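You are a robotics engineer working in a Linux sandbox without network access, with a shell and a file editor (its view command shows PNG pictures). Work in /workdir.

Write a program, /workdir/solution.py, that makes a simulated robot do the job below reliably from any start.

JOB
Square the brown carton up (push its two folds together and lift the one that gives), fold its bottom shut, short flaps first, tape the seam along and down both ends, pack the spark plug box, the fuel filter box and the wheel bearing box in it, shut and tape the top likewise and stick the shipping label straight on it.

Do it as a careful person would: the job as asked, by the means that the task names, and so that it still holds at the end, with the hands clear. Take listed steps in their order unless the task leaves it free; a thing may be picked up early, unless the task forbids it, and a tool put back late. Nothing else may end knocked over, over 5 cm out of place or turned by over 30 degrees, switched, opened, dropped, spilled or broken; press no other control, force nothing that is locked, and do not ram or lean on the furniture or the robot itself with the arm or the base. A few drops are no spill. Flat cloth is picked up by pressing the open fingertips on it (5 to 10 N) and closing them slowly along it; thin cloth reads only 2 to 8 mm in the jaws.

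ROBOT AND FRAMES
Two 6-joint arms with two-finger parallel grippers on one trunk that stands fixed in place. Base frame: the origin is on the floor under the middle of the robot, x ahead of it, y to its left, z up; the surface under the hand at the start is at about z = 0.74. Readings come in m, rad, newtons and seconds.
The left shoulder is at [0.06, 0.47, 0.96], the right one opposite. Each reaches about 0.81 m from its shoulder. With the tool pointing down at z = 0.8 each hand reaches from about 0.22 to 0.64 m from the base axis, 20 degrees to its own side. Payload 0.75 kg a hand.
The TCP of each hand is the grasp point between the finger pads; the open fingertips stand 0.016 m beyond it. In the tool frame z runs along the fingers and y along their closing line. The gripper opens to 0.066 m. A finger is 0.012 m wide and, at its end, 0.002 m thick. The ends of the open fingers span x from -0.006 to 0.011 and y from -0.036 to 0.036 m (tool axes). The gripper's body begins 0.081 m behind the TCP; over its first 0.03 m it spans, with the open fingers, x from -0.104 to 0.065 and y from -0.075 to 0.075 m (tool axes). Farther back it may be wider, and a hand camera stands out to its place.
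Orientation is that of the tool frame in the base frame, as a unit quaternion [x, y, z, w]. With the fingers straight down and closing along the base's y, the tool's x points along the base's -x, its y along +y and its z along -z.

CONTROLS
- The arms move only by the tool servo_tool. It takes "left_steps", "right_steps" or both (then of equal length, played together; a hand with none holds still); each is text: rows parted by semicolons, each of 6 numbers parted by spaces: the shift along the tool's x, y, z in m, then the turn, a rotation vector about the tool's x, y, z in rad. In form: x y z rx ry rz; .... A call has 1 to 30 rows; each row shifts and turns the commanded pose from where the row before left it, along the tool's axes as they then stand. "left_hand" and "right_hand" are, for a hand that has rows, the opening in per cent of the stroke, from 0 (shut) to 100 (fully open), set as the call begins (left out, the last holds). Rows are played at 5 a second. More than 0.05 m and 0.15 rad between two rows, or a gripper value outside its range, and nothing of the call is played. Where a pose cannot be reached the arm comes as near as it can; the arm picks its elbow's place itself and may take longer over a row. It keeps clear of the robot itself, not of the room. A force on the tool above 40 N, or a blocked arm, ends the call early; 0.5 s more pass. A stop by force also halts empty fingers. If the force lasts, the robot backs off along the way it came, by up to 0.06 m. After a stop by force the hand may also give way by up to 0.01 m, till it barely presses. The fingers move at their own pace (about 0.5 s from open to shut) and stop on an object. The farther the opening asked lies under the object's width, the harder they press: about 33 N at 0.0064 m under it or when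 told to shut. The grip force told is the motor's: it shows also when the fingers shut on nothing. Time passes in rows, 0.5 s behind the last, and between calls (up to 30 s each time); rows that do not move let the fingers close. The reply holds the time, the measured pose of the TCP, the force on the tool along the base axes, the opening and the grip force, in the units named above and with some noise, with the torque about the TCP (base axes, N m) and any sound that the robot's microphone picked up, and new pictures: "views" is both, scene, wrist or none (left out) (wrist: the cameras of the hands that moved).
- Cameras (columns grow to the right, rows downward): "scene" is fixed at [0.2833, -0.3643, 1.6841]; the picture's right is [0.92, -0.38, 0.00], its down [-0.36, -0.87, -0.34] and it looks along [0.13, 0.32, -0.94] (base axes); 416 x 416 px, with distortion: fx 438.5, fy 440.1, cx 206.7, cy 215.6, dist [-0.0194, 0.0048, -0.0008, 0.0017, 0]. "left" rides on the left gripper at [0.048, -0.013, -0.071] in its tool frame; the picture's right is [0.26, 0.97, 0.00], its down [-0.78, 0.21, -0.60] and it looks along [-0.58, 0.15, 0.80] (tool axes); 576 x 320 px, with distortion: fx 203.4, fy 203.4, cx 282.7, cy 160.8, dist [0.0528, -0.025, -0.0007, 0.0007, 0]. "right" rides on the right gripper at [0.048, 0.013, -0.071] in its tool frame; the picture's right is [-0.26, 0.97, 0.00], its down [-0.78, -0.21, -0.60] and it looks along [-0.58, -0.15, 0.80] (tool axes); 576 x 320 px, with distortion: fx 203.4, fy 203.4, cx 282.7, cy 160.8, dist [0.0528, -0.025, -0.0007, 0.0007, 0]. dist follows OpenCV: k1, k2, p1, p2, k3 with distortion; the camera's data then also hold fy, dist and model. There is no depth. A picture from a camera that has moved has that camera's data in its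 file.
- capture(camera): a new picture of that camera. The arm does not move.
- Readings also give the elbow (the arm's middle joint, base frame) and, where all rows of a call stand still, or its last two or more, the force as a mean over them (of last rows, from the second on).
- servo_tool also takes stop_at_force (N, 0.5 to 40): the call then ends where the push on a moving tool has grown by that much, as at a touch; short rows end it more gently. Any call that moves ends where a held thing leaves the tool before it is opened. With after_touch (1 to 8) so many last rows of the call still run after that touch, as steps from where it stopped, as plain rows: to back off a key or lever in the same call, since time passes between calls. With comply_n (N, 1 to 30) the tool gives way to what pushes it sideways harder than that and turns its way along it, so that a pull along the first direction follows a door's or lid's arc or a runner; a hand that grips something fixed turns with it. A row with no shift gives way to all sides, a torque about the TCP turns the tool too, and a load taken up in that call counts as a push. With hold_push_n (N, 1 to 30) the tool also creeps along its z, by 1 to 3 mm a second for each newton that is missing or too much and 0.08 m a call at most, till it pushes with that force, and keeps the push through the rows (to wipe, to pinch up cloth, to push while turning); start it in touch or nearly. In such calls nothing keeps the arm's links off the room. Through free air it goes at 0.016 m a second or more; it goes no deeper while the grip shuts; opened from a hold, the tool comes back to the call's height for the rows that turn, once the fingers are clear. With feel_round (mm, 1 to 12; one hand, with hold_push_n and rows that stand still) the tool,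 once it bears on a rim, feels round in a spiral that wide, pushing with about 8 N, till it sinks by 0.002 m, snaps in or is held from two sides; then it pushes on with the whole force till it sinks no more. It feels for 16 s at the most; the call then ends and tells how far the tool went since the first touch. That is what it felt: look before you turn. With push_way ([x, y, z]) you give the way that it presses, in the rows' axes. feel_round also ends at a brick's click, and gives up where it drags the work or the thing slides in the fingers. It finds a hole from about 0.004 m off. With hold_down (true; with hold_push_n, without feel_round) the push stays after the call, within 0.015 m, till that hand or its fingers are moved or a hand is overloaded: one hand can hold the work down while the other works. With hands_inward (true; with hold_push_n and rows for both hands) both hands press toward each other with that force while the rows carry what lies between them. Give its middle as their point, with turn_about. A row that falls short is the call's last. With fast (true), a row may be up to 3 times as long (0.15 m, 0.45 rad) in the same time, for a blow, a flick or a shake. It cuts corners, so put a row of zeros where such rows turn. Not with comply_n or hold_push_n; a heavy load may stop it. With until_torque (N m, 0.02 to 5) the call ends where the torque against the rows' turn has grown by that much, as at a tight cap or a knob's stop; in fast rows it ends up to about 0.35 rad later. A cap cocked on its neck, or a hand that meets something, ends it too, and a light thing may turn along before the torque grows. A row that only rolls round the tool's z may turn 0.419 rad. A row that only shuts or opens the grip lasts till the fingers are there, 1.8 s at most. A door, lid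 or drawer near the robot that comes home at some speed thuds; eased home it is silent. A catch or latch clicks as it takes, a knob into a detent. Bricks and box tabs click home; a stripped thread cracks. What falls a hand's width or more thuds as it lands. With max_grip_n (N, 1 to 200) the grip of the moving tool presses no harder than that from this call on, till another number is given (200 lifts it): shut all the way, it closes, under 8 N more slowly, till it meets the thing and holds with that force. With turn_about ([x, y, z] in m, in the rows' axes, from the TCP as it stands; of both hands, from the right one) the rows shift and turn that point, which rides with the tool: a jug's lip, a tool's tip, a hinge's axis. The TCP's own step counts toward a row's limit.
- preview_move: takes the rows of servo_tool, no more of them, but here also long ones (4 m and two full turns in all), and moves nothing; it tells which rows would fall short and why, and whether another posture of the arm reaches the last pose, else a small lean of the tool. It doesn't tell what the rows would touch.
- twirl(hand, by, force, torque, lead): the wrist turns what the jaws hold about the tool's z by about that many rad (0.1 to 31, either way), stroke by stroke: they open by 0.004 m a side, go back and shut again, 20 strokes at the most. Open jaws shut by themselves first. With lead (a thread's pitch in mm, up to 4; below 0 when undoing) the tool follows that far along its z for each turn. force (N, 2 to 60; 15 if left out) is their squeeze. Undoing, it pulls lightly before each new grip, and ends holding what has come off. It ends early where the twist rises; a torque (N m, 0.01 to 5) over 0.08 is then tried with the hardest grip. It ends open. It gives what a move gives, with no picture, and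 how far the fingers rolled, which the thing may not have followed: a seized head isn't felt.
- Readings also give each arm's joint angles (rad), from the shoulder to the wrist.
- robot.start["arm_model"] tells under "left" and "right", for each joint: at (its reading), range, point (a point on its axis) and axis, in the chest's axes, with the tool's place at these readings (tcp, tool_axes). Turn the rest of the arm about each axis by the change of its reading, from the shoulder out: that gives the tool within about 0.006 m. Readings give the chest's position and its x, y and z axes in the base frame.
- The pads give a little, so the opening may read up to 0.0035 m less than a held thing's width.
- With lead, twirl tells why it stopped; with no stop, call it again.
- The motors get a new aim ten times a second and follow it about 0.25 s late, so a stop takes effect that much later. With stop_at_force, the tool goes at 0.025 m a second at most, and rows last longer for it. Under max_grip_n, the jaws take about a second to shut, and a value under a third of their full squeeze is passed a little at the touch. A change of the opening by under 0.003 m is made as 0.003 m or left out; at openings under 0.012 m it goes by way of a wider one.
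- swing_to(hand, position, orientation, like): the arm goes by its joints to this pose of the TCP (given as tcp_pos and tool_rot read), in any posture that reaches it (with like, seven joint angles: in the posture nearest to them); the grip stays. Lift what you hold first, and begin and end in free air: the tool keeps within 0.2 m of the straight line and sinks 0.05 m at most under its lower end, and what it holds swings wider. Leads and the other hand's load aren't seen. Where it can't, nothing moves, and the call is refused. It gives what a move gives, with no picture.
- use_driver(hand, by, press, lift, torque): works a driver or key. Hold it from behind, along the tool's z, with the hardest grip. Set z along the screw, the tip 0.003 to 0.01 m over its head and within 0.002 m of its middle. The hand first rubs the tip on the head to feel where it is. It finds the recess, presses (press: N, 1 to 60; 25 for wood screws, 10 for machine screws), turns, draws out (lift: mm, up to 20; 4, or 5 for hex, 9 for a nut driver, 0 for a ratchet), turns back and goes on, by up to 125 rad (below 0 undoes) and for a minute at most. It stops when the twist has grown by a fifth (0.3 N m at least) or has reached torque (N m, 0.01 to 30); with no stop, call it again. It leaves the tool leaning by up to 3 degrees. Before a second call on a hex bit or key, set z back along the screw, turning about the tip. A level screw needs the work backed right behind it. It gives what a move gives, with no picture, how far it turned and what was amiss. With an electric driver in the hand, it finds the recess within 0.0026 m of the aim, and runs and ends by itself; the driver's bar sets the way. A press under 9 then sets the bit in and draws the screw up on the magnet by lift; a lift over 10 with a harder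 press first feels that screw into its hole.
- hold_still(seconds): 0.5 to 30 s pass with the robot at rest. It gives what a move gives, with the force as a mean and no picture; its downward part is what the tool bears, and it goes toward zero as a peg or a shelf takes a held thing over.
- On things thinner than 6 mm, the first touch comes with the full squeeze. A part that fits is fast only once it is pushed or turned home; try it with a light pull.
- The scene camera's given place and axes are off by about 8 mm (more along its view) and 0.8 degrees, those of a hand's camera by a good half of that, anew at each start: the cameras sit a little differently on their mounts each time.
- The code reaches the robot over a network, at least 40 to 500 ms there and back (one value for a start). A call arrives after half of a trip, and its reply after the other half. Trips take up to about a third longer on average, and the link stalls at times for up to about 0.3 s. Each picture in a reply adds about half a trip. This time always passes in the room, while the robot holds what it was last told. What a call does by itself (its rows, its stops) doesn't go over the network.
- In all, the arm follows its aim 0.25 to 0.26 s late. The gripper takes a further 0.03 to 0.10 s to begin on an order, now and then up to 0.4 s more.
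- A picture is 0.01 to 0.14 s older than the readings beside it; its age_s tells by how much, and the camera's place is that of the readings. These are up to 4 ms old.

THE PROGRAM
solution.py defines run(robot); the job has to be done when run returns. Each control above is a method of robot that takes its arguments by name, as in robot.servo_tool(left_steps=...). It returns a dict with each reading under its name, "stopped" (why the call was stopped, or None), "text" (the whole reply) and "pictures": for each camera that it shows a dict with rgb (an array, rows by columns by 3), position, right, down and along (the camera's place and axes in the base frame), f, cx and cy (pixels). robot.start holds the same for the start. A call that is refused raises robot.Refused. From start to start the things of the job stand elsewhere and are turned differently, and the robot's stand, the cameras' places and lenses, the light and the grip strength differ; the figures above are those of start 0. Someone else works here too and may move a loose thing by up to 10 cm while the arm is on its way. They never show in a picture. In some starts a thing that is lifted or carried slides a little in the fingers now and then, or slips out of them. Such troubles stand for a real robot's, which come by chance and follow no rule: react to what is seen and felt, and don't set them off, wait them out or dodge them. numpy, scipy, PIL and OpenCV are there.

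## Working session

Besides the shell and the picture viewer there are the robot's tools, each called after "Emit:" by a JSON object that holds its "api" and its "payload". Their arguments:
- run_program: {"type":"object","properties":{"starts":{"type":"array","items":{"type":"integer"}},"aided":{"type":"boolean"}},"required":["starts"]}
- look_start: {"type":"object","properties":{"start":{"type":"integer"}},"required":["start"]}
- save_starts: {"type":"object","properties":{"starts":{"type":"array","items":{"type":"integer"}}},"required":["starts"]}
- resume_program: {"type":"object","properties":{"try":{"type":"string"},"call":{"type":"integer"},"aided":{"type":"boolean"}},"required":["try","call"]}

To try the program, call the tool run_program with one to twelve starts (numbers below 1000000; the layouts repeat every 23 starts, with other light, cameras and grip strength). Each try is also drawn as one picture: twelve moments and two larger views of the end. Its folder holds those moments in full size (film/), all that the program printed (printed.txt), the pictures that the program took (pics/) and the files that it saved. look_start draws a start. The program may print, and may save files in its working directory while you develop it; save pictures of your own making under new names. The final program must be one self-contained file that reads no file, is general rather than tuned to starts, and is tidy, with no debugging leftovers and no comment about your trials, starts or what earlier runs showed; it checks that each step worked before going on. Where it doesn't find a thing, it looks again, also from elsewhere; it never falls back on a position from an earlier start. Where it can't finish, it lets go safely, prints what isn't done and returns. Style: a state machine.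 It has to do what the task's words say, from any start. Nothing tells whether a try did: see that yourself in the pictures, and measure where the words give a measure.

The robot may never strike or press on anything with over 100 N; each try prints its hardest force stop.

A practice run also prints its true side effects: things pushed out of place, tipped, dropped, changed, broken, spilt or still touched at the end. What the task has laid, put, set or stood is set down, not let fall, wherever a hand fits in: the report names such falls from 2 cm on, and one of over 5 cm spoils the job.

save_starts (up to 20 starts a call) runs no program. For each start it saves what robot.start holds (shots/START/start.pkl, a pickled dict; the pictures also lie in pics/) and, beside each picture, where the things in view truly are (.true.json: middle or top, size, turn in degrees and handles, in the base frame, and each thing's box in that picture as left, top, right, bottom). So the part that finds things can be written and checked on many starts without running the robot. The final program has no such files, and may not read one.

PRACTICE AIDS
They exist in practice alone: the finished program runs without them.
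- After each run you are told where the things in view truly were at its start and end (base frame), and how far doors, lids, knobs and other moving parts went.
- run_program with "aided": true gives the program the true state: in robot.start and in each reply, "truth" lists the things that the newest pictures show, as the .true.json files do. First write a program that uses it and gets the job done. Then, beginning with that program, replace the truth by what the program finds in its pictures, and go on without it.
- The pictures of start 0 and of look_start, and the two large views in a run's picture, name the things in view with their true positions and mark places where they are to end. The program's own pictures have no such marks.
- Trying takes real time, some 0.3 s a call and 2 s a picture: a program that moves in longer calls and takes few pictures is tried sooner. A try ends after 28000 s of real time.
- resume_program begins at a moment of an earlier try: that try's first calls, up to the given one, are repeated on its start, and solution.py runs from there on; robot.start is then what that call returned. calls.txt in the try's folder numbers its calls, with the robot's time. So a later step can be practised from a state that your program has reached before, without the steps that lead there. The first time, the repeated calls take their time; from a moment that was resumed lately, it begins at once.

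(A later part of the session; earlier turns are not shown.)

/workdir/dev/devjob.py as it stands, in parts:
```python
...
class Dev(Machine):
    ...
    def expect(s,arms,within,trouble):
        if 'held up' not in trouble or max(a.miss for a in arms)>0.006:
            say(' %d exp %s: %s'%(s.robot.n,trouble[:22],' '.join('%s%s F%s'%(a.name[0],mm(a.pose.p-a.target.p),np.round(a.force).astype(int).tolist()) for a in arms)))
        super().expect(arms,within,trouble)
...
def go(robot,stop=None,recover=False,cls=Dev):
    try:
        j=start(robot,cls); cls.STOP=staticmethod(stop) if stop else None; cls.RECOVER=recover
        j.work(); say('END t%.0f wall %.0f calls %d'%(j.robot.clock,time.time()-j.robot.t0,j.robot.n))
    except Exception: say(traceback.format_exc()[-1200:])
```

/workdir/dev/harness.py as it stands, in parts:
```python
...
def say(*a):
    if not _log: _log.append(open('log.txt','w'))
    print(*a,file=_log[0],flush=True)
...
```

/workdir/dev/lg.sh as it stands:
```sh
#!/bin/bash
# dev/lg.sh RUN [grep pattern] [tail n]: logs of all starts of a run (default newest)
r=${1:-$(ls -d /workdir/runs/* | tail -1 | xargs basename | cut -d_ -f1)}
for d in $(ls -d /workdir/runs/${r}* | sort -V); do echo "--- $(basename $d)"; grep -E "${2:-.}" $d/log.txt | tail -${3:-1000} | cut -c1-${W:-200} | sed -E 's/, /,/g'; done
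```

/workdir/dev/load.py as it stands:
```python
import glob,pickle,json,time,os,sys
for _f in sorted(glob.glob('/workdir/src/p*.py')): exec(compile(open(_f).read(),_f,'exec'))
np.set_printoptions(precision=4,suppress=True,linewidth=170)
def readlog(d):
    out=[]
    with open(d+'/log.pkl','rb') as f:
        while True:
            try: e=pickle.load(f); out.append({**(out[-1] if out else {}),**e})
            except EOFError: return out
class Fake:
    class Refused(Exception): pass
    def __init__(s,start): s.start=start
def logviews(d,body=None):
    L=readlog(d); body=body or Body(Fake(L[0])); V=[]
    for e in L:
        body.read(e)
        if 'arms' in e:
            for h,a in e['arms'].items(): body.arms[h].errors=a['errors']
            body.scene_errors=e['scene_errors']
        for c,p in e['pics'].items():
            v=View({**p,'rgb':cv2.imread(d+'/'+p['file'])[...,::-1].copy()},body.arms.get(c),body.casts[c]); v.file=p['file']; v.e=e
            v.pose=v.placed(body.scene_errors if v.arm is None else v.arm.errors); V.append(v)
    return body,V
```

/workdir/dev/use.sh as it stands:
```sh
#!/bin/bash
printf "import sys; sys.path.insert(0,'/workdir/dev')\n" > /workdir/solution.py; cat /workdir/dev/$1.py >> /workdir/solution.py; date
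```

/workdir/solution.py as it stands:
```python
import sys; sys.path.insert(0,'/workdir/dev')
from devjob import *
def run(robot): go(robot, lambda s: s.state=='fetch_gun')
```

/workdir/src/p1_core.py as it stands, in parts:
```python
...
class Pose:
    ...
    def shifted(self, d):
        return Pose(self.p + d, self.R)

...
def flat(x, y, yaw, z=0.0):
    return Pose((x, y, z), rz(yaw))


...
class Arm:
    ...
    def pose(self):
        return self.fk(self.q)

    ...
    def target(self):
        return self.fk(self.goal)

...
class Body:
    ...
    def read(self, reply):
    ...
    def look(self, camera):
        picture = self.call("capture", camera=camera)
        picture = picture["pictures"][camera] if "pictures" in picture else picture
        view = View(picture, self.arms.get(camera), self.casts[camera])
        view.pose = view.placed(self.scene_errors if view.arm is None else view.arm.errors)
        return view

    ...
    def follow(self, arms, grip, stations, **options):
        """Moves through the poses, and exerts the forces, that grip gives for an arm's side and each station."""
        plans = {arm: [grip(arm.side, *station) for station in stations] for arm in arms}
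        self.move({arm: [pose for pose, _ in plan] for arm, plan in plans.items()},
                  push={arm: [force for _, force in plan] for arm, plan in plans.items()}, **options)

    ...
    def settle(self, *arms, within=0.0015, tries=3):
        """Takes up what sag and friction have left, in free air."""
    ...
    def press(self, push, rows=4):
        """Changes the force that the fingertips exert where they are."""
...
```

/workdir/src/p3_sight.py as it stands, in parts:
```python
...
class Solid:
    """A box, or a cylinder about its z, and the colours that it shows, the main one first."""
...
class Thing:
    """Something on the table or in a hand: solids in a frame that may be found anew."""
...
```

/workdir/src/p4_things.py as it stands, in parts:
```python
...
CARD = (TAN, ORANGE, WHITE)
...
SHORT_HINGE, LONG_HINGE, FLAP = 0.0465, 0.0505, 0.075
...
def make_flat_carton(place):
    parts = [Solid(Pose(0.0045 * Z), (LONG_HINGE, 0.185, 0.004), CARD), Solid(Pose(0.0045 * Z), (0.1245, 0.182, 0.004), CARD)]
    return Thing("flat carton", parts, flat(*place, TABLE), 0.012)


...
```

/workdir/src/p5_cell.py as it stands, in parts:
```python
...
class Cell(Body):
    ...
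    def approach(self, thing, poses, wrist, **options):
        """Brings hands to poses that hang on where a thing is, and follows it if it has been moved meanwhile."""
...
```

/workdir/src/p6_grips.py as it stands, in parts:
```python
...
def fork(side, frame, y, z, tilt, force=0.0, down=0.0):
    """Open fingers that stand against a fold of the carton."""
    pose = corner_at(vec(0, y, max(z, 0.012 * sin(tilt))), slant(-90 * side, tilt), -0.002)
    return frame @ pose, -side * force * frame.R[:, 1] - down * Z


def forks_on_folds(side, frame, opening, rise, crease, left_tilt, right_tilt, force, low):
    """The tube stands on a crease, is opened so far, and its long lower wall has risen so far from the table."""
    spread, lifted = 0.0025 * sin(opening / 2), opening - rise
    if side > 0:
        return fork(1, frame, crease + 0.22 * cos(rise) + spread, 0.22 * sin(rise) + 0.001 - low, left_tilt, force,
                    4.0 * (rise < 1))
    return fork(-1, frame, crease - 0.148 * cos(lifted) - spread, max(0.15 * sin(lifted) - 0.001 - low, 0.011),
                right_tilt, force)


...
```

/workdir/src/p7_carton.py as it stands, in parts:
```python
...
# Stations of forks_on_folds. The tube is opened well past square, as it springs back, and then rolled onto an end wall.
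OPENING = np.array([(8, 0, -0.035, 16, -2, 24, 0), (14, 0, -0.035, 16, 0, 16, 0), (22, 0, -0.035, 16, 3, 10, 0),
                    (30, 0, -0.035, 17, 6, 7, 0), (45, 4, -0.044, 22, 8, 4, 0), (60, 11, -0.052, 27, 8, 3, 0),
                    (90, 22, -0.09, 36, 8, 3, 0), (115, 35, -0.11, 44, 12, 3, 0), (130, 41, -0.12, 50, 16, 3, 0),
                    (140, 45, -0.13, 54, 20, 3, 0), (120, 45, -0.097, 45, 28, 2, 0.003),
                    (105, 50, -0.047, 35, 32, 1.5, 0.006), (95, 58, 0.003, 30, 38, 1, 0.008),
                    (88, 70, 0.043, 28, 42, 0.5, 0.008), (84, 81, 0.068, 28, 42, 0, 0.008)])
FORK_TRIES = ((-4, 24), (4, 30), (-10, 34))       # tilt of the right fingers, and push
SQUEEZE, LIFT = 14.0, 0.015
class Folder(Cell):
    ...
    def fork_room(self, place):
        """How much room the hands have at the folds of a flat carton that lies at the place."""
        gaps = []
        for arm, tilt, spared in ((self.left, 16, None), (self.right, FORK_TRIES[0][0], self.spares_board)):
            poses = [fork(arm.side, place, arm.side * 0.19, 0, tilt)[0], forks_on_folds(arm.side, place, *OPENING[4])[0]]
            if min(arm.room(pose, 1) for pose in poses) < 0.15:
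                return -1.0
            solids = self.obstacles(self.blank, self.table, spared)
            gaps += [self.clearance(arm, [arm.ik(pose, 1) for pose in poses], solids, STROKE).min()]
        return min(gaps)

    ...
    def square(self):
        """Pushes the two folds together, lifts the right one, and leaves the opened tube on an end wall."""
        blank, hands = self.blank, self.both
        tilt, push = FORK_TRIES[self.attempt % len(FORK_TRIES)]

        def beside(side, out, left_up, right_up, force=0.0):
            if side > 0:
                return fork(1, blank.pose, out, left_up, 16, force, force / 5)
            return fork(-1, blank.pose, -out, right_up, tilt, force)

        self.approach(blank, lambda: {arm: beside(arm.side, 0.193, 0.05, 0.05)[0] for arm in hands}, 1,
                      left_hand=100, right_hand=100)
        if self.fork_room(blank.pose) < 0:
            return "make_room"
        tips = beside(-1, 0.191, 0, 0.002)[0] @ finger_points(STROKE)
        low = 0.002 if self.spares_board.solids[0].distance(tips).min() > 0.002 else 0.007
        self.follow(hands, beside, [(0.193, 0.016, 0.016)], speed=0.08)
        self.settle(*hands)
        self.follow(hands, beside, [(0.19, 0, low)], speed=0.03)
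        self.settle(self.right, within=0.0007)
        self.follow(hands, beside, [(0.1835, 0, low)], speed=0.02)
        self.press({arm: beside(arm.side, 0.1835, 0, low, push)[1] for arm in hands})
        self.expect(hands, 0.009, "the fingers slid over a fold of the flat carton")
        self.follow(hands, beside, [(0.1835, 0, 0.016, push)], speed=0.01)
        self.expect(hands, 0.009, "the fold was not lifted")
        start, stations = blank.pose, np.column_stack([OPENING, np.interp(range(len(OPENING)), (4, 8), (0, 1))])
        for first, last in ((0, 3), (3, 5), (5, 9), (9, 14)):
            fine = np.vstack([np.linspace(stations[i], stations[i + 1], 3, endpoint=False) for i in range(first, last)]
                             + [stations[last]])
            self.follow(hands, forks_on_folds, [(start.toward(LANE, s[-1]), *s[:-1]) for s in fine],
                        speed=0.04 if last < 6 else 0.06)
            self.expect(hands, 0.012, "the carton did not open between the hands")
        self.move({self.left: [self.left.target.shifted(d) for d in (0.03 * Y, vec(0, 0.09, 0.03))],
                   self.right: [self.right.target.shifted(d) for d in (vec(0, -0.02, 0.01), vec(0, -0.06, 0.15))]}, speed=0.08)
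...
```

```bash
cd /workdir && python3 - <<'EOF'
p='/workdir/src/p4_things.py'; s=open(p).read()
s=s.replace("""    parts = [Solid(Pose(0.0045 * Z), (LONG_HINGE, 0.185, 0.004), CARD), Solid(Pose(0.0045 * Z), (0.1245, 0.182, 0.004), CARD)]
    return Thing("flat carton", parts, flat(*place, TABLE), 0.012)""","""    return Thing("flat carton", [Solid(Pose(0.0055 * Z), (0.1245, 0.1825, 0.004), CARD)], flat(*place, TABLE), 0.012)""")
open(p,'w').write(s)
EOF
cat > dev/f2.py <<'EOF'
from devjob import *
class E(Dev):
    def square(s):
        blank,hands=s.blank,s.both; blank.fixed=make_flat_carton((0,0,0)).fixed
        def ang():
            s.look('scene'); T=s.robot.fresh
            w=[t['now'] for n,t in T.items() if n.endswith(('right wall','left wall'))]+[180-t['now'] for n,t in T.items() if n.endswith('back wall')]
            return '%.0f/%s'%(w[0],T['brown carton']['tilt'] if 'brown carton' in T else '?')
        for tl,tr,low in ((16,-4,.002),(16,8,.002),(21,8,.002),(21,-4,.002),(21,13,.002),(21,24,.0085),(16,-12,.002)):
            def beside(side,out,lu,ru,force=0.0):
                return fork(1,blank.pose,out,lu,tl,force,force/5) if side>0 else fork(-1,blank.pose,-out,ru,tr,force)
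            s.approach(blank,lambda:{a:beside(a.side,.193,.05,.05)[0] for a in hands},1,left_hand=100,right_hand=100)
            s.follow(hands,beside,[(.193,.016,.016)],speed=.08); s.settle(*hands)
            s.follow(hands,beside,[(.19,0,low)],speed=.03); s.settle(s.right,within=.0007)
            s.follow(hands,beside,[(.1835,0,low)],speed=.02)
            s.press({a:beside(a.side,.1835,0,low,12)[1] for a in hands})
            s.follow(hands,beside,[(.1835,0,low+.011,12)],speed=.01); o=[ang()]
            for F in (16,20,24,28,31):
                s.press({a:beside(a.side,.1835,0,low,F)[1] for a in hands},2); o.append('%d:%s'%(F,ang()))
                if float(o[-1].split(':')[1].split('/')[0])>3.5: break
            say('TRIAL',tl,tr,o,[np.round((blank.pose.inv()@(a.pose@vec(-.002,0,TIP)))*1000,1).tolist()[1:] for a in hands],[round(a.force[1]) for a in hands])
            s.follow(hands,beside,[(.1835,0,low-.002,14)],speed=.01); s.press({a:0*Z for a in hands})
            s.follow(hands,beside,[(.193,0,low),(.193,.05,.05)],speed=.05); say(' after',ang())
def run(robot): go(robot,cls=E)
EOF
dev/use.sh f2
```

```text
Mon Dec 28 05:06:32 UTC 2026
```

Emit:
{"api": "resume_program", "payload": {"try": "078_start8", "call": 44, "aided": true}}

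```text
start 8: the program ran to its end; ended at 69 s after 0 calls; force stops 0; side effects: none; picture: runs/079_start8/film.png
truly, at the start (base frame, m): spark plug box middle [0.349, -0.247, 0.759], turned -176.0 degrees; brown carton inside top [0.407, 0.082, 0.818], turned -98.0 degrees; fuel filter box middle [0.329, -0.324, 0.763], turned -176.0 degrees; wheel bearing box middle [0.439, -0.322, 0.758], turned -176.0 degrees; shipping label middle [0.372, -0.451, 0.821], turned -176.0 degrees; brown carton front bottom flap middle [0.363, 0.088, 0.742], turned to 0.0 degrees (shut 90.0, open 0.0); brown carton back bottom flap middle [0.343, -0.061, 0.751], turned to 0.0 degrees (shut 90.0, open 0.0); brown carton left bottom flap middle [0.371, 0.122, 0.748], turned to 0.0 degrees (shut 90.0, open 0.0); brown carton back wall middle [0.431, -0.072, 0.751], turned to 178.0 degrees (shut 90.0, open 0.0); brown carton left wall middle [0.455, 0.111, 0.748], turned to 2.0 degrees (shut 90.0, open 0.0); brown carton right bottom flap middle [0.342, -0.096, 0.744], turned to -0.0 degrees (shut 90.0, open 0.0); spares board middle [0.387, -0.37, 0.743], turned -176.0 degrees; brown carton right wall middle [0.426, -0.107, 0.744], turned to 2.0 degrees (shut 90.0, open 0.0); label feeder middle [0.374, -0.477, 0.783], turned -176.0 degrees; brown carton front top flap middle [0.539, 0.064, 0.742], turned to 0.0 degrees (shut 90.0, open 0.0); brown carton back top flap middle [0.519, -0.084, 0.751], turned to 0.0 degrees (shut 90.0, open 0.0)
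truly, at the end (base frame, m): spark plug box middle [0.349, -0.247, 0.759], turned -176.0 degrees; brown carton inside top [0.407, 0.082, 0.818], turned -98.0 degrees; fuel filter box middle [0.329, -0.324, 0.763], turned -176.0 degrees; wheel bearing box middle [0.439, -0.322, 0.758], turned -176.0 degrees; shipping label middle [0.372, -0.451, 0.821], turned -176.0 degrees; label feeder middle [0.374, -0.477, 0.783], turned -176.0 degrees; spares board middle [0.387, -0.37, 0.743], turned -176.0 degrees; red tape gun middle [0.463, 0.329, 0.775], turned -4.0 degrees; tape gun board middle [0.464, 0.328, 0.743], turned -94.0 degrees
truly, parts that move: brown carton front bottom flap turns from 90 (shut) to 0 (open) degrees: 0 at the start, 0 to 0 on the way, 0 at the end; brown carton back bottom flap turns from 90 (shut) to 0 (open) degrees: 0 at the start, 0 to 0 on the way, 0 at the end; brown carton left bottom flap turns from 90 (shut) to 0 (open) degrees: 0 at the start, 0 to 0 on the way, 0 at the end; brown carton back wall turns from 90 (shut) to 0 (open) degrees: 178 at the start, 178 to 178 on the way, 178 at the end; brown carton left wall turns from 90 (shut) to 0 (open) degrees: 2 at the start, 2 to 2 on the way, 2 at the end; brown carton right bottom flap turns from 90 (shut) to 0 (open) degrees: -0 at the start, -0 to -0 on the way, -0 at the end; brown carton right wall turns from 90 (shut) to 0 (open) degrees: 2 at the start, 2 to 2 on the way, 2 at the end; brown carton front top flap turns from 90 (shut) to 0 (open) degrees: 0 at the start, 0 to 0 on the way, 0 at the end
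```

```bash
cd /workdir && dev/lg.sh
```

```text
--- 079_start8
RESUMED (np.float64(0.0),'078_start8','ck_044_square.pkl')
Traceback (most recent call last):
  File "/workdir/dev/devjob.py",line 69,in go
    j.work(); say('END t%.0f wall %.0f calls %d'%(j.robot.clock,time.time()-j.robot.t0,j.robot.n))
    ~~~~~~^^
  File "/workdir/src/p9_machine.py",line 27,in work
    self.step()
    ~~~~~~~~~^^
  File "/workdir/dev/devjob.py",line 45,in step
    if s.robot.n: s.checkpoint()
                  ~~~~~~~~~~~~^^
  File "/workdir/dev/devjob.py",line 41,in checkpoint
    fn='ck_%03d_%s.pkl'%(px.n,name or s.state); pickle.dump((s,px.n),open(fn,'wb')); s.robot=px
                                                ~~~~~~~~~~~^^^^^^^^^^^^^^^^^^^^^^^^
_pickle.PicklingError: Can't pickle <class '<run_path>.E'>: import of module '<run_path>' failed
```

```bash
cd /workdir && python3 - <<'EOF'
p='/workdir/dev/devjob.py'; s=open(p).read()
s=s.replace("pickle.dump((s,px.n),open(fn,'wb')); s.robot=px","cls=s.__class__; s.__class__=Dev; pickle.dump((s,px.n),open(fn,'wb')); s.robot=px; s.__class__=cls")
open(p,'w').write(s)
EOF
rm -rf runs/079_start8/ck_*
```

```text
(no output)
```

Emit:
{"api": "resume_program", "payload": {"try": "078_start8", "call": 44, "aided": true}}

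```text
start 8: the program ran to its end; ended at 344 s after 242 calls; force stops 0; side effects: none; picture: runs/080_start8/film.png
truly, at the start (base frame, m): spark plug box middle [0.349, -0.247, 0.759], turned -176.0 degrees; brown carton inside top [0.407, 0.082, 0.818], turned -98.0 degrees; fuel filter box middle [0.329, -0.324, 0.763], turned -176.0 degrees; wheel bearing box middle [0.439, -0.322, 0.758], turned -176.0 degrees; shipping label middle [0.372, -0.451, 0.821], turned -176.0 degrees; brown carton front bottom flap middle [0.363, 0.088, 0.742], turned to 0.0 degrees (shut 90.0, open 0.0); brown carton back bottom flap middle [0.343, -0.061, 0.751], turned to 0.0 degrees (shut 90.0, open 0.0); brown carton left bottom flap middle [0.371, 0.122, 0.748], turned to 0.0 degrees (shut 90.0, open 0.0); brown carton back wall middle [0.431, -0.072, 0.751], turned to 178.0 degrees (shut 90.0, open 0.0); brown carton left wall middle [0.455, 0.111, 0.748], turned to 2.0 degrees (shut 90.0, open 0.0); brown carton right bottom flap middle [0.342, -0.096, 0.744], turned to -0.0 degrees (shut 90.0, open 0.0); spares board middle [0.387, -0.37, 0.743], turned -176.0 degrees; brown carton right wall middle [0.426, -0.107, 0.744], turned to 2.0 degrees (shut 90.0, open 0.0); label feeder middle [0.374, -0.477, 0.783], turned -176.0 degrees; brown carton front top flap middle [0.539, 0.064, 0.742], turned to 0.0 degrees (shut 90.0, open 0.0); brown carton back top flap middle [0.519, -0.084, 0.751], turned to 0.0 degrees (shut 90.0, open 0.0)
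truly, at the end (base frame, m): brown carton middle [0.445, 0.071, 0.742], turned -86.0 degrees; spark plug box middle [0.349, -0.246, 0.759], turned -176.0 degrees; brown carton inside top [0.401, 0.068, 0.818], turned -86.0 degrees; fuel filter box middle [0.329, -0.323, 0.763], turned -176.0 degrees; wheel bearing box middle [0.439, -0.321, 0.758], turned -176.0 degrees; shipping label middle [0.373, -0.45, 0.821], turned -176.0 degrees; brown carton right wall middle [0.459, -0.114, 0.744], turned to 2.0 degrees (shut 90.0, open 0.0); brown carton left wall middle [0.443, 0.106, 0.748], turned to 2.0 degrees (shut 90.0, open 0.0); brown carton back wall middle [0.456, -0.078, 0.751], turned to 178.0 degrees (shut 90.0, open 0.0); brown carton right bottom flap middle [0.374, -0.12, 0.744], turned to 0.0 degrees (shut 90.0, open 0.0); brown carton left top flap middle [0.527, 0.112, 0.748], turned to 0.1 degrees (shut 90.0, open 0.0); brown carton left bottom flap middle [0.358, 0.1, 0.748], turned to 0.0 degrees (shut 90.0, open 0.0); red tape gun middle [0.463, 0.329, 0.775], turned -4.0 degrees; tape gun board middle [0.464, 0.328, 0.743], turned -94.0 degrees; brown carton back bottom flap middle [0.367, -0.085, 0.751], turned to 0.4 degrees (shut 90.0, open 0.0); brown carton back top flap middle [0.545, -0.072, 0.751], turned to 0.0 degrees (shut 90.0, open 0.0)
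truly, parts that move: brown carton front bottom flap turns from 90 (shut) to 0 (open) degrees: 0 at the start, 0 to 0.2 on the way, 0.2 at the end; brown carton back bottom flap turns from 90 (shut) to 0 (open) degrees: 0 at the start, 0 to 0.5 on the way, 0.4 at the end; brown carton left bottom flap turns from 90 (shut) to 0 (open) degrees: 0 at the start, 0 to 0 on the way, 0 at the end; brown carton back wall turns from 90 (shut) to 0 (open) degrees: 178 at the start, 177.5 to 178 on the way, 178 at the end; brown carton left wall turns from 90 (shut) to 0 (open) degrees: 2 at the start, 2 to 2.6 on the way, 2 at the end; brown carton right bottom flap turns from 90 (shut) to 0 (open) degrees: -0 at the start, -0.1 to 0.1 on the way, 0 at the end; brown carton right wall turns from 90 (shut) to 0 (open) degrees: 2 at the start, 2 to 2.6 on the way, 2 at the end; brown carton front top flap turns from 90 (shut) to 0 (open) degrees: 0 at the start, 0 to 0 on the way, 0 at the end
```

```bash
cd /workdir && dev/lg.sh "" "TRIAL|after|TROUB|Err|line|END"
```

```text
--- 080_start8
TRIAL 16 -4 ['2/1','16:2/1','20:2/1','24:2/1','28:2/1','31:2/1'] [[175.6,7.7],[-183.9,11.0]] [29,-34]
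 after 2/0
TRIAL 16 8 ['2/0','16:2/0','20:2/0','24:2/0','28:2/0','31:3/0'] [[183.0,4.5],[-184.2,8.4]] [31,-32]
 after 2/0
TRIAL 21 8 ['2/0','16:2/0','20:2/0','24:2/0','28:2/0','31:2/0'] [[145.6,10.8],[-153.6,14.5]] [4,0]
 after 2/0
TRIAL 21 -4 ['2/2','16:2/2','20:2/2','24:2/2','28:2/2','31:2/2'] [[179.8,6.9],[-184.3,14.9]] [32,-35]
 after 2/0
TRIAL 21 13 ['2/1','16:2/2','20:2/2','24:2/2','28:2/2','31:2/2'] [[178.5,6.7],[-181.9,14.7]] [29,-24]
 after 2/0
TRIAL 21 24 ['2/0','16:2/0','20:2/0','24:2/0','28:2/0','31:2/0'] [[142.7,10.1],[-140.3,35.2]] [2,-2]
 after 2/0
TRIAL 16 -12 ['2/0','16:2/0','20:2/0','24:2/0','28:2/1','31:2/1'] [[183.3,4.4],[-186.9,9.2]] [35,-33]
 after 2/0
END t344 wall 289 calls 286
```

```bash
cd /workdir && cat > dev/f3.py <<'EOF'
from devjob import *
class E(Dev):
    def square(s):
        blank,hands=s.blank,s.both; L,R=hands; blank.fixed=make_flat_carton((0,0,0)).fixed
        def ang():
            s.look('scene'); T=s.robot.fresh
            w=[t['now'] for n,t in T.items() if n.endswith(('right wall','left wall'))]+[180-t['now'] for n,t in T.items() if n.endswith('back wall')]
            return w[0],T['brown carton']['tilt'] if 'brown carton' in T else -1
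        def tips(): return np.array([(blank.pose.inv()@(a.pose@vec(-.002,0,TIP)))[1:] for a in hands])
        for tl,tr,low,dl,dr in ((16,8,.002,0,0),(0,-4,.002,14,14),(20,8,.002,0,0),(24,8,.002,0,0),(20,22,.0087,0,0),(20,22,.0105,0,0),(8,8,.002,0,0),(20,-4,.002,0,14)):
            z0=vec(0,0)
            def beside(side,out,lu,ru,force=0.0,down=0.0,t=0.0):
                P,F=fork(1,blank.pose,out,lu,tl+dl*t,force,down) if side>0 else fork(-1,blank.pose,-out,ru,tr+dr*t,force)
                return P.shifted(z0[int(side<0)]*Z),F
            s.approach(blank,lambda:{a:beside(a.side,.193,.05,.05)[0] for a in hands},1,left_hand=100,right_hand=100)
            s.follow(hands,beside,[(.193,.016,.016)],speed=.08); s.settle(*hands)
            s.follow(hands,beside,[(.191,0,0)],speed=.03); s.press({a:-7*Z for a in hands})
            z0=np.array([(a.pose.p-a.target.p)[2] for a in hands]); s.press({L:-3*Z,R:0*Z},2)
            s.follow(hands,beside,[(.191,0,low,0,3)],speed=.03); s.settle(R,within=.0006)
            s.follow(hands,beside,[(.1835,0,low,0,3)],speed=.02); F=26
            s.press({a:beside(a.side,.1835,0,low,F,10)[1] for a in hands}); o=[np.round((tips()-np.c_[0*z0,z0])*1000,1).tolist(),ang()]
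            for up,t in ((.009,0.3),(.016,0.65),(.028,1),(.045,1)):
                s.follow(hands,beside,[(.1835-up*up/.74/2,0,low+up,F,10,t)],speed=.012); o.append(ang())
                if o[-1][0]>3.5 or max(a.miss for a in hands)>.012: break
            say('TRIAL',tl,tr,low,dl,dr,'z0',np.round(z0*1000,1),o,np.round((tips()-np.c_[0*z0,z0])*1000,1).tolist(),[round(a.force[1]) for a in hands])
            s.follow(hands,beside,[(.1835,0,low+.004,10,6),(.1835,0,low-.002,10,6)],speed=.015); s.press({a:0*Z for a in hands})
            s.follow(hands,beside,[(.193,0,low),(.193,.05,.05)],speed=.05); a=ang()
            if a[0]>2.3:
                s.follow(hands,dragging,[(blank.pose,.05),(blank.pose,.004)],speed=.08); s.press({a:-8*Z for a in hands}); s.press({a:0*Z for a in hands}); s.follow(hands,dragging,[(blank.pose,.05)]); say(' after',a,ang())
def run(robot): go(robot,cls=E)
EOF
dev/use.sh f3
```

```text
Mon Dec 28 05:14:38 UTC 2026
```

Emit:
{"api": "run_program", "payload": {"starts": [8,2], "aided": true}}

```text
start 8: the program ran to its end; ended at 135 s after 93 calls; force stops 1, the hardest at 40 N; side effects: none; picture: runs/081_start8/film.png
truly, at the start (base frame, m): spark plug box middle [0.349, -0.247, 0.759], turned -176.0 degrees; brown carton inside top [0.407, 0.082, 0.818], turned -98.0 degrees; fuel filter box middle [0.329, -0.324, 0.763], turned -176.0 degrees; wheel bearing box middle [0.439, -0.322, 0.758], turned -176.0 degrees; shipping label middle [0.372, -0.451, 0.821], turned -176.0 degrees; brown carton front bottom flap middle [0.363, 0.088, 0.742], turned to 0.0 degrees (shut 90.0, open 0.0); brown carton back bottom flap middle [0.343, -0.061, 0.751], turned to 0.0 degrees (shut 90.0, open 0.0); brown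 carton left bottom flap middle [0.371, 0.122, 0.748], turned to 0.0 degrees (shut 90.0, open 0.0); brown carton back wall middle [0.431, -0.072, 0.751], turned to 178.0 degrees (shut 90.0, open 0.0); brown carton left wall middle [0.455, 0.111, 0.748], turned to 2.0 degrees (shut 90.0, open 0.0); brown carton right bottom flap middle [0.342, -0.096, 0.744], turned to -0.0 degrees (shut 90.0, open 0.0); spares board middle [0.387, -0.37, 0.743], turned -176.0 degrees; brown carton right wall middle [0.426, -0.107, 0.744], turned to 2.0 degrees (shut 90.0, open 0.0); label feeder middle [0.374, -0.477, 0.783], turned -176.0 degrees; brown carton front top flap middle [0.539, 0.064, 0.742], turned to 0.0 degrees (shut 90.0, open 0.0); brown carton back top flap middle [0.519, -0.084, 0.751], turned to 0.0 degrees (shut 90.0, open 0.0)
truly, at the end (base frame, m): brown carton middle [0.452, 0.08, 0.742], turned -97.0 degrees; spark plug box middle [0.349, -0.247, 0.759], turned -176.0 degrees; brown carton inside top [0.408, 0.086, 0.819], turned -97.0 degrees; fuel filter box middle [0.329, -0.323, 0.763], turned -176.0 degrees; wheel bearing box middle [0.439, -0.321, 0.758], turned -176.0 degrees; shipping label middle [0.372, -0.451, 0.821], turned -176.0 degrees; brown carton left wall middle [0.457, 0.115, 0.748], turned to 2.0 degrees (shut 90.0, open 0.0); brown carton right wall middle [0.429, -0.104, 0.744], turned to 2.0 degrees (shut 90.0, open 0.0); brown carton back wall middle [0.433, -0.069, 0.751], turned to 178.0 degrees (shut 90.0, open 0.0); brown carton right top flap middle [0.513, -0.114, 0.744], turned to -0.0 degrees (shut 90.0, open 0.0); brown carton left top flap middle [0.541, 0.104, 0.748], turned to 0.0 degrees (shut 90.0, open 0.0); brown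 carton left bottom flap middle [0.372, 0.126, 0.748], turned to 0.0 degrees (shut 90.0, open 0.0); brown carton right bottom flap middle [0.344, -0.093, 0.744], turned to -0.0 degrees (shut 90.0, open 0.0); tape gun board middle [0.464, 0.328, 0.743], turned -94.0 degrees; red tape gun middle [0.463, 0.329, 0.775], turned -4.0 degrees; brown carton back top flap middle [0.521, -0.08, 0.751], turned to 0.0 degrees (shut 90.0, open 0.0)
truly, parts that move: brown carton front bottom flap turns from 90 (shut) to 0 (open) degrees: 0 at the start, 0 to 0 on the way, 0 at the end; brown carton back bottom flap turns from 90 (shut) to 0 (open) degrees: 0 at the start, 0 to 0 on the way, 0 at the end; brown carton left bottom flap turns from 90 (shut) to 0 (open) degrees: 0 at the start, 0 to 0 on the way, 0 at the end; brown carton back wall turns from 90 (shut) to 0 (open) degrees: 178 at the start, 174.9 to 178 on the way, 178 at the end; brown carton left wall turns from 90 (shut) to 0 (open) degrees: 2 at the start, 2 to 5.1 on the way, 2 at the end; brown carton right bottom flap turns from 90 (shut) to 0 (open) degrees: -0 at the start, -0 to -0 on the way, -0 at the end; brown carton right wall turns from 90 (shut) to 0 (open) degrees: 2 at the start, 2 to 5.1 on the way, 2 at the end; brown carton front top flap turns from 90 (shut) to 0 (open) degrees: 0 at the start, 0 to 0 on the way, 0 at the end

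start 2: the program ran to its end; ended at 104 s after 93 calls; force stops 1, the hardest at 40 N; side effects: pk carton left is still touched; picture: runs/081_start2/film.png
truly, at the start (base frame, m): spark plug box middle [0.366, -0.309, 0.759], turned -91.0 degrees; brown carton inside top [0.421, 0.121, 0.818], turned -92.0 degrees; fuel filter box middle [0.44, -0.336, 0.763], turned -91.0 degrees; wheel bearing box middle [0.447, -0.226, 0.758], turned -91.0 degrees; shipping label middle [0.571, -0.303, 0.821], turned -91.0 degrees; brown carton front bottom flap middle [0.377, 0.122, 0.742], turned to 0.0 degrees (shut 90.0, open 0.0); brown carton left bottom flap middle [0.382, 0.157, 0.748], turned to 0.0 degrees (shut 90.0, open 0.0); brown carton back bottom flap middle [0.371, -0.027, 0.751], turned to 0.0 degrees (shut 90.0, open 0.0); brown carton left wall middle [0.467, 0.154, 0.748], turned to 2.0 degrees (shut 90.0, open 0.0); brown carton back wall middle [0.46, -0.031, 0.751], turned to 178.0 degrees (shut 90.0, open 0.0); brown carton left top flap middle [0.552, 0.151, 0.748], turned to 0.0 degrees (shut 90.0, open 0.0); brown carton front top flap middle [0.555, 0.116, 0.742], turned to 0.0 degrees (shut 90.0, open 0.0); spares board middle [0.491, -0.282, 0.743], turned -91.0 degrees; brown carton back top flap middle [0.549, -0.034, 0.751], turned to 0.0 degrees (shut 90.0, open 0.0); label feeder middle [0.597, -0.303, 0.783], turned -91.0 degrees; red tape gun middle [0.551, 0.339, 0.775], turned 1.0 degrees
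truly, at the end (base frame, m): brown carton middle [0.466, 0.124, 0.742], turned -92.0 degrees; spark plug box middle [0.366, -0.309, 0.759], turned -91.0 degrees; brown carton inside top [0.422, 0.126, 0.818], turned -92.0 degrees; fuel filter box middle [0.44, -0.336, 0.763], turned -91.0 degrees; wheel bearing box middle [0.447, -0.226, 0.758], turned -91.0 degrees; shipping label middle [0.571, -0.303, 0.821], turned -91.0 degrees; brown carton left wall middle [0.467, 0.159, 0.748], turned to 2.0 degrees (shut 90.0, open 0.0); brown carton right wall middle [0.461, -0.061, 0.744], turned to 2.0 degrees (shut 90.0, open 0.0); brown carton left top flap middle [0.552, 0.157, 0.748], turned to 0.0 degrees (shut 90.0, open 0.0); brown carton left bottom flap middle [0.382, 0.162, 0.748], turned to 0.0 degrees (shut 90.0, open 0.0); brown carton back wall middle [0.462, -0.026, 0.751], turned to 178.0 degrees (shut 90.0, open 0.0); brown carton right bottom flap middle [0.376, -0.058, 0.744], turned to 0.1 degrees (shut 90.0, open 0.0); tape gun board middle [0.552, 0.339, 0.743], turned -89.0 degrees; spares board middle [0.491, -0.282, 0.743], turned -91.0 degrees; brown carton back top flap middle [0.551, -0.028, 0.751], turned to 0.0 degrees (shut 90.0, open 0.0); brown carton front bottom flap middle [0.377, 0.127, 0.742], turned to 0.2 degrees (shut 90.0, open 0.0)
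truly, parts that move: brown carton front bottom flap turns from 90 (shut) to 0 (open) degrees: 0 at the start, 0 to 0.2 on the way, 0.2 at the end; brown carton left bottom flap turns from 90 (shut) to 0 (open) degrees: 0 at the start, 0 to 0 on the way, 0 at the end; brown carton back bottom flap turns from 90 (shut) to 0 (open) degrees: 0 at the start, 0 to 0 on the way, 0 at the end; brown carton left wall turns from 90 (shut) to 0 (open) degrees: 2 at the start, 2 to 4.4 on the way, 2 at the end; brown carton back wall turns from 90 (shut) to 0 (open) degrees: 178 at the start, 175.6 to 178 on the way, 178 at the end; brown carton left top flap turns from 90 (shut) to 0 (open) degrees: 0 at the start, 0 to 0 on the way, 0 at the end; brown carton front top flap turns from 90 (shut) to 0 (open) degrees: 0 at the start, 0 to 0 on the way, 0 at the end; brown carton back top flap turns from 90 (shut) to 0 (open) degrees: 0 at the start, 0 to 0 on the way, 0 at the end
```

```bash
cd /workdir && dev/lg.sh "" "TRIAL|after|TROUB|Err|line|END"
```

```text
--- 081_start2
TRIAL 16 8 0.002 0 0 z0 [-1.7 -1.3] [[[186.7,3.3],[-184.3,3.1]],(2.1,0),(4.4,0)] [[186.7,3.3],[-183.9,9.1]] [30,-22]
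  #90 stopped in row 4 (left hand): the force on the tool passed its limit at 40 N (the readings are from after the stop); the commanded pose is now the measured one
TROUBLE square bottom call 90 the move was stopped: stopped in row 4 (left hand): the force on the tool passed its limit at 40 N (the readings are from after the stop); the commanded pose is now the m
END t104 wall 85 calls 93
--- 081_start8
TRIAL 16 8 0.002 0 0 z0 [-2.4  4.4] [[[186.5,3.7],[-181.0,2.2]],(2.2,0),(5.1,0)] [[186.6,2.9],[-179.8,10.1]] [30,-26]
  #90 stopped in row 4 (left hand): the force on the tool passed its limit at 40 N (the readings are from after the stop); the commanded pose is now the measured one
TROUBLE square bottom call 90 the move was stopped: stopped in row 4 (left hand): the force on the tool passed its limit at 40 N (the readings are from after the stop); the commanded pose is now the m
END t133 wall 106 calls 93
```

```bash
cd /workdir && python3 - <<'EOF'
s=open('/workdir/dev/f3.py').read()
a=s.index("        for tl,tr,low"); b=s.index("            z0=vec(0,0)")
s=s[:a]+"        dl=dr=0; low=.002\n        for tl,tr,D in ((16,8,10),(16,8,15),(16,8,5),(16,-4,10),(20,8,12),(12,8,10),(16,2,10)):\n"+s[b:]
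a=s.index("            s.follow(hands,beside,[(.1835,0,low,0,3)]"); b=s.index("            say('TRIAL'")
s=s[:a]+"""            s.follow(hands,beside,[(.1835,0,low,0,3)],speed=.02); F=10
            s.press({a:beside(a.side,.1835,0,low,F,D)[1] for a in hands}); o=[np.round((tips()-np.c_[0*z0,z0])*1000,1).tolist()]
            s.follow(hands,beside,[(.1835,0,low+.009,F,D)],speed=.012)
            for F in (13,16,19,22,25):
                s.press({a:beside(a.side,.1835,0,low,F,D)[1] for a in hands},2); o.append((F,*ang()))
                if o[-1][1]>3 or max(a.miss for a in hands)>.012 or np.linalg.norm(L.force)>35: break
"""+s[b:].replace("tl,tr,low,dl,dr,'z0'","tl,tr,D,'z0'").replace("[round(a.force[1]) for a in hands]","np.round(L.force).tolist()")
open('/workdir/dev/f3.py','w').write(s)
EOF
dev/use.sh f3
```

```text
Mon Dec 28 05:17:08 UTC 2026
```

Emit:
{"api": "run_program", "payload": {"starts": [8,4], "aided": true}}

```text
start 8: the program ran to its end; ended at 316 s after 242 calls; force stops 0; side effects: none; picture: runs/082_start8/film.png
truly, at the start (base frame, m): spark plug box middle [0.349, -0.247, 0.759], turned -176.0 degrees; brown carton inside top [0.407, 0.082, 0.818], turned -98.0 degrees; fuel filter box middle [0.329, -0.324, 0.763], turned -176.0 degrees; wheel bearing box middle [0.439, -0.322, 0.758], turned -176.0 degrees; shipping label middle [0.372, -0.451, 0.821], turned -176.0 degrees; brown carton front bottom flap middle [0.363, 0.088, 0.742], turned to 0.0 degrees (shut 90.0, open 0.0); brown carton back bottom flap middle [0.343, -0.061, 0.751], turned to 0.0 degrees (shut 90.0, open 0.0); brown carton left bottom flap middle [0.371, 0.122, 0.748], turned to 0.0 degrees (shut 90.0, open 0.0); brown carton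 back wall middle [0.431, -0.072, 0.751], turned to 178.0 degrees (shut 90.0, open 0.0); brown carton left wall middle [0.455, 0.111, 0.748], turned to 2.0 degrees (shut 90.0, open 0.0); brown carton right bottom flap middle [0.342, -0.096, 0.744], turned to -0.0 degrees (shut 90.0, open 0.0); spares board middle [0.387, -0.37, 0.743], turned -176.0 degrees; brown carton right wall middle [0.426, -0.107, 0.744], turned to 2.0 degrees (shut 90.0, open 0.0); label feeder middle [0.374, -0.477, 0.783], turned -176.0 degrees; brown carton front top flap middle [0.539, 0.064, 0.742], turned to 0.0 degrees (shut 90.0, open 0.0); brown carton back top flap middle [0.519, -0.084, 0.751], turned to 0.0 degrees (shut 90.0, open 0.0)
truly, at the end (base frame, m): brown carton middle [0.454, 0.087, 0.742], turned -96.0 degrees; spark plug box middle [0.35, -0.246, 0.759], turned -176.0 degrees; brown carton inside top [0.41, 0.092, 0.818], turned -96.0 degrees; fuel filter box middle [0.33, -0.323, 0.763], turned -176.0 degrees; wheel bearing box middle [0.44, -0.321, 0.758], turned -176.0 degrees; shipping label middle [0.373, -0.45, 0.821], turned -176.0 degrees; brown carton left wall middle [0.458, 0.122, 0.748], turned to 2.0 degrees (shut 90.0, open 0.0); brown carton right wall middle [0.434, -0.097, 0.744], turned to 2.0 degrees (shut 90.0, open 0.0); red tape gun middle [0.463, 0.329, 0.775], turned -4.0 degrees; tape gun board middle [0.464, 0.328, 0.743], turned -94.0 degrees; brown carton left top flap middle [0.542, 0.113, 0.748], turned to 0.0 degrees (shut 90.0, open 0.0); brown carton left bottom flap middle [0.373, 0.131, 0.748], turned to 0.0 degrees (shut 90.0, open 0.0); brown carton back wall middle [0.438, -0.062, 0.751], turned to 178.0 degrees (shut 90.0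, open 0.0); brown carton right top flap middle [0.518, -0.106, 0.744], turned to -0.0 degrees (shut 90.0, open 0.0); brown carton right bottom flap middle [0.349, -0.088, 0.744], turned to 0.2 degrees (shut 90.0, open 0.0); brown carton back top flap middle [0.526, -0.072, 0.751], turned to 0.0 degrees (shut 90.0, open 0.0)
truly, parts that move: brown carton front bottom flap turns from 90 (shut) to 0 (open) degrees: 0 at the start, 0 to 0.3 on the way, 0.3 at the end; brown carton back bottom flap turns from 90 (shut) to 0 (open) degrees: 0 at the start, 0 to 0 on the way, 0 at the end; brown carton left bottom flap turns from 90 (shut) to 0 (open) degrees: 0 at the start, 0 to 0 on the way, 0 at the end; brown carton back wall turns from 90 (shut) to 0 (open) degrees: 178 at the start, 174 to 178 on the way, 178 at the end; brown carton left wall turns from 90 (shut) to 0 (open) degrees: 2 at the start, 2 to 6 on the way, 2 at the end; brown carton right bottom flap turns from 90 (shut) to 0 (open) degrees: -0 at the start, -0 to 0.2 on the way, 0.2 at the end; brown carton right wall turns from 90 (shut) to 0 (open) degrees: 2 at the start, 2 to 6 on the way, 2 at the end; brown carton front top flap turns from 90 (shut) to 0 (open) degrees: 0 at the start, 0 to 0 on the way, 0 at the end

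start 4: the program ran to its end; ended at 316 s after 257 calls; force stops 0; side effects: none; picture: runs/082_start4/film.png
truly, at the start (base frame, m): spark plug box middle [0.299, -0.354, 0.759], turned -88.0 degrees; brown carton inside top [0.364, 0.077, 0.818], turned -67.0 degrees; fuel filter box middle [0.374, -0.377, 0.763], turned -88.0 degrees; wheel bearing box middle [0.376, -0.267, 0.758], turned -88.0 degrees; shipping label middle [0.503, -0.338, 0.821], turned -88.0 degrees; brown carton left bottom flap middle [0.314, 0.094, 0.748], turned to 0.0 degrees (shut 90.0, open 0.0); brown carton front bottom flap middle [0.323, 0.06, 0.742], turned to 0.0 degrees (shut 90.0, open 0.0); brown carton left wall middle [0.392, 0.126, 0.748], turned to 2.0 degrees (shut 90.0, open 0.0); brown carton back bottom flap middle [0.381, -0.079, 0.751], turned to 0.0 degrees (shut 90.0, open 0.0); label feeder middle [0.529, -0.337, 0.783], turned -88.0 degrees; spares board middle [0.423, -0.32, 0.743], turned -88.0 degrees; brown carton back wall middle [0.463, -0.045, 0.751], turned to 178.0 degrees (shut 90.0, open 0.0); brown carton left top flap middle [0.47, 0.159, 0.748], turned to 0.0 degrees (shut 90.0, open 0.0); brown carton front top flap middle [0.488, 0.128, 0.742], turned to 0.0 degrees (shut 90.0, open 0.0); brown carton back top flap middle [0.545, -0.011, 0.751], turned to 0.0 degrees (shut 90.0, open 0.0); red tape gun middle [0.407, 0.333, 0.775], turned 2.0 degrees
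truly, at the end (base frame, m): brown carton middle [0.412, 0.097, 0.742], turned -66.0 degrees; spark plug box middle [0.299, -0.354, 0.759], turned -88.0 degrees; brown carton inside top [0.372, 0.079, 0.818], turned -66.0 degrees; fuel filter box middle [0.374, -0.377, 0.763], turned -88.0 degrees; wheel bearing box middle [0.376, -0.267, 0.758], turned -88.0 degrees; shipping label middle [0.503, -0.338, 0.821], turned -88.0 degrees; brown carton left wall middle [0.398, 0.129, 0.748], turned to 2.0 degrees (shut 90.0, open 0.0); brown carton right wall middle [0.488, -0.072, 0.744], turned to 2.0 degrees (shut 90.0, open 0.0); brown carton left top flap middle [0.476, 0.164, 0.748], turned to 0.0 degrees (shut 90.0, open 0.0); brown carton back wall middle [0.474, -0.04, 0.751], turned to 178.0 degrees (shut 90.0, open 0.0); brown carton right bottom flap middle [0.411, -0.107, 0.745], turned to 0.2 degrees (shut 90.0, open 0.0); brown carton right top flap middle [0.566, -0.037, 0.745], turned to 0.2 degrees (shut 90.0, open 0.0); brown carton left bottom flap middle [0.321, 0.094, 0.748], turned to 0.0 degrees (shut 90.0, open 0.0); tape gun board middle [0.409, 0.333, 0.743], turned -88.0 degrees; red tape gun middle [0.407, 0.333, 0.775], turned 2.0 degrees; brown carton back bottom flap middle [0.393, -0.076, 0.751], turned to 0.0 degrees (shut 90.0, open 0.0)
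truly, parts that move: brown carton left bottom flap turns from 90 (shut) to 0 (open) degrees: 0 at the start, 0 to 0 on the way, 0 at the end; brown carton front bottom flap turns from 90 (shut) to 0 (open) degrees: 0 at the start, 0 to 0 on the way, 0 at the end; brown carton left wall turns from 90 (shut) to 0 (open) degrees: 2 at the start, 2 to 6.6 on the way, 2 at the end; brown carton back bottom flap turns from 90 (shut) to 0 (open) degrees: 0 at the start, 0 to 0 on the way, 0 at the end; brown carton back wall turns from 90 (shut) to 0 (open) degrees: 178 at the start, 173.4 to 178 on the way, 178 at the end; brown carton left top flap turns from 90 (shut) to 0 (open) degrees: 0 at the start, 0 to 0 on the way, 0 at the end; brown carton front top flap turns from 90 (shut) to 0 (open) degrees: 0 at the start, 0 to 0.4 on the way, 0.4 at the end; brown carton back top flap turns from 90 (shut) to 0 (open) degrees: 0 at the start, 0 to 0 on the way, 0 at the end
```

```bash
cd /workdir && dev/lg.sh "" "TRIAL|after|TROUB|Err|line|END"
```

```text
--- 082_start4
TRIAL 16 8 10 z0 [-1.4 -1.1] [[[185.1,3.2],[-186.7,6.4]],(13,2.0,1),(16,5.1,0)] [[184.5,2.7],[-186.6,12.7]] [-6.0,20.0,10.0]
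TRIAL 16 8 15 z0 [-1.  -0.9] [[[188.0,2.9],[-184.7,5.8]],(13,2.0,2),(16,2.0,2),(19,2.2,2),(22,6.6,0)] [[186.0,2.4],[-185.2,14.8]] [-8.0,22.0,0.0]
TRIAL 16 8 5 z0 [-1.4 -0.6] [[[183.6,3.5],[-188.6,2.2]],(13,2.0,1),(16,6.0,0)] [[182.6,3.6],[-188.5,11.6]] [-11.0,21.0,-2.0]
TRIAL 16 -4 10 z0 [-1.  -0.6] [[[186.4,2.7],[-187.1,6.7]],(13,2.0,1),(16,2.6,1),(19,5.6,0)] [[185.1,2.5],[-187.5,13.2]] [-8.0,22.0,0.0]
TRIAL 20 8 12 z0 [-1.6 -1.5] [[[184.2,4.7],[-187.3,2.3]],(13,2.0,1),(16,5.2,0)] [[183.2,4.2],[-187.8,10.5]] [-6.0,19.0,5.0]
TRIAL 12 8 10 z0 [-0.9 -1. ] [[[183.8,2.3],[-188.3,2.3]],(13,5.9,0)] [[183.2,1.7],[-188.2,11.5]] [-7.0,16.0,9.0]
TRIAL 16 2 10 z0 [-1.1 -1.2] [[[187.4,2.4],[-187.2,0.5]],(13,2.1,2),(16,6.5,0)] [[185.5,2.9],[-187.0,13.2]] [-10.0,22.0,9.0]
END t315 wall 292 calls 257
--- 082_start8
TRIAL 16 8 10 z0 [-2.4  3.8] [[[186.9,3.6],[-180.3,3.1]],(13,4.3,0)] [[186.7,3.6],[-180.4,8.8]] [-3.0,19.0,12.0]
TRIAL 16 8 15 z0 [-2.4  4.1] [[[185.6,2.6],[-182.2,2.4]],(13,5.1,0)] [[185.1,3.1],[-181.1,10.4]] [-2.0,18.0,17.0]
TRIAL 16 8 5 z0 [-2.2  3.7] [[[185.7,3.4],[-182.0,2.5]],(13,4.6,0)] [[184.7,2.9],[-182.2,9.7]] [-2.0,18.0,8.0]
TRIAL 16 -4 10 z0 [-2.8  3.3] [[[185.2,3.9],[-183.4,2.6]],(13,2.0,1),(16,2.0,1),(19,2.0,2),(22,6.0,0)] [[185.7,3.6],[-182.4,12.3]] [-3.0,28.0,7.0]
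TRIAL 20 8 12 z0 [-2.7  3.8] [[[187.7,4.1],[-179.7,2.6]],(13,5.1,0)] [[187.4,3.9],[-180.1,9.9]] [-0.0,20.0,17.0]
TRIAL 12 8 10 z0 [-2.6  4.3] [[[186.3,3.2],[-181.4,2.6]],(13,5.0,0)] [[184.8,2.0],[-182.5,9.7]] [1.0,15.0,14.0]
TRIAL 16 2 10 z0 [-2.4  3.6] [[[185.9,3.5],[-182.1,2.1]],(13,4.5,0)] [[185.9,3.5],[-181.3,10.5]] [-0.0,16.0,14.0]
END t315 wall 300 calls 242
```

```bash
cd /workdir
python3 - <<'EOF'
p='/workdir/src/p7_carton.py'; s=open(p).read()
s=s.replace("OPENING = np.array([(8, 0, -0.035, 16, -2, 24, 0), (14, 0, -0.035, 16, 0, 16, 0), (22, 0, -0.035, 16, 3, 10, 0),","OPENING = np.array([(8, 0, -0.035, 12, 2, 21, 0), (14, 0, -0.035, 13, 3, 16, 0), (22, 0, -0.035, 15, 4, 10, 0),")
s=s.replace("FORK_TRIES = ((-4, 24), (4, 30), (-10, 34))       # tilt of the right fingers, and push","FORK_TRIES = ((12, 1, 22), (9, 6, 25), (15, 6, 25))   # tilts of the left and right fingers, and push")
s=s.replace("((self.left, 16, None), (self.right, FORK_TRIES[0][0], self.spares_board))","zip(self.both, FORK_TRIES[0], (None, self.spares_board))")
a=s.index("        tilt, push = FORK_TRIES"); b=s.index("        self.approach(blank, lambda: {arm: beside")
s=s[:a]+"""        left_tilt, right_tilt, push = FORK_TRIES[self.attempt % len(FORK_TRIES)]

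        def beside(side, out, left_up, right_up, force=0.0, down=0.0):
            if side > 0:
                return fork(1, blank.pose, out, left_up, left_tilt, force, down)
            return fork(-1, blank.pose, -out, right_up, right_tilt, force)

"""+s[b:]
a=s.index("        self.follow(hands, beside, [(0.19, 0, low)]"); b=s.index("        start, stations = ")
s=s[:a]+"""        self.follow(hands, beside, [(0.191, 0, low)], speed=0.03)
        self.press({self.left: -7 * Z}, 3)
        self.follow(hands, beside, [(0.1835, -0.0015, low, 0, 4)], speed=0.02)
        self.press({arm: beside(arm.side, 0.1835, 0, low, push, 9)[1] for arm in hands})
        self.expect(hands, 0.009, "the fingers slid over a fold of the flat carton")
        self.follow(hands, beside, [(0.1835, -0.0015, 0.016, push, 9)], speed=0.01)
        self.expect(hands, 0.009, "the fold was not lifted")
"""+s[b:]
open(p,'w').write(s)
p='/workdir/src/p6_grips.py'; s=open(p).read()
s=s.replace("                    4.0 * (rise < 1))","                    (3 + force / 4) * (rise < 1))")
open(p,'w').write(s)
EOF
python3 dev/dryjob.py 0 2 4 6 7 8 9 10 15 18 2>&1 | cut -c1-260 | head -6; dev/use.sh f1
```

```text
0: t691 p91 d0; 2: t688 p90 d0; 4: t694 p91 d0; 6: t680 p90 d0; 7: t698 p96 d1; 8 TROUBLE fetch_label top the right arm cannot follow a path near [ 0.361 -0.298  0.891] src/p8_job.py", line 190, in fetch_label
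8: t610 p88 d0; 9: t687 p91 d0; 10: t690 p91 d0; 15: t698 p96 d1; 18: t685 p91 d0; squareb r:board 1(9@97); l:table -0(6@100); r:table 2(10@95); l:board 4(2@95); l:tape gu 10(2@106); r:wheel b 9(9@95)
splayb :apart 10(0@194); l:carton -1(7@196); r:carton -2(9@196)
fold_shortb l:carton -2(2@214); r:carton -2(7@214); :apart 15(4@214)
fold_longb l:carton -2(6@232); r:carton -2(7@232); :apart 16(15@236)
fetch_gunb l:room 4(2); l:board 10(8@19); l:tape gu -6(9@26)
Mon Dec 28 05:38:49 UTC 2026
```

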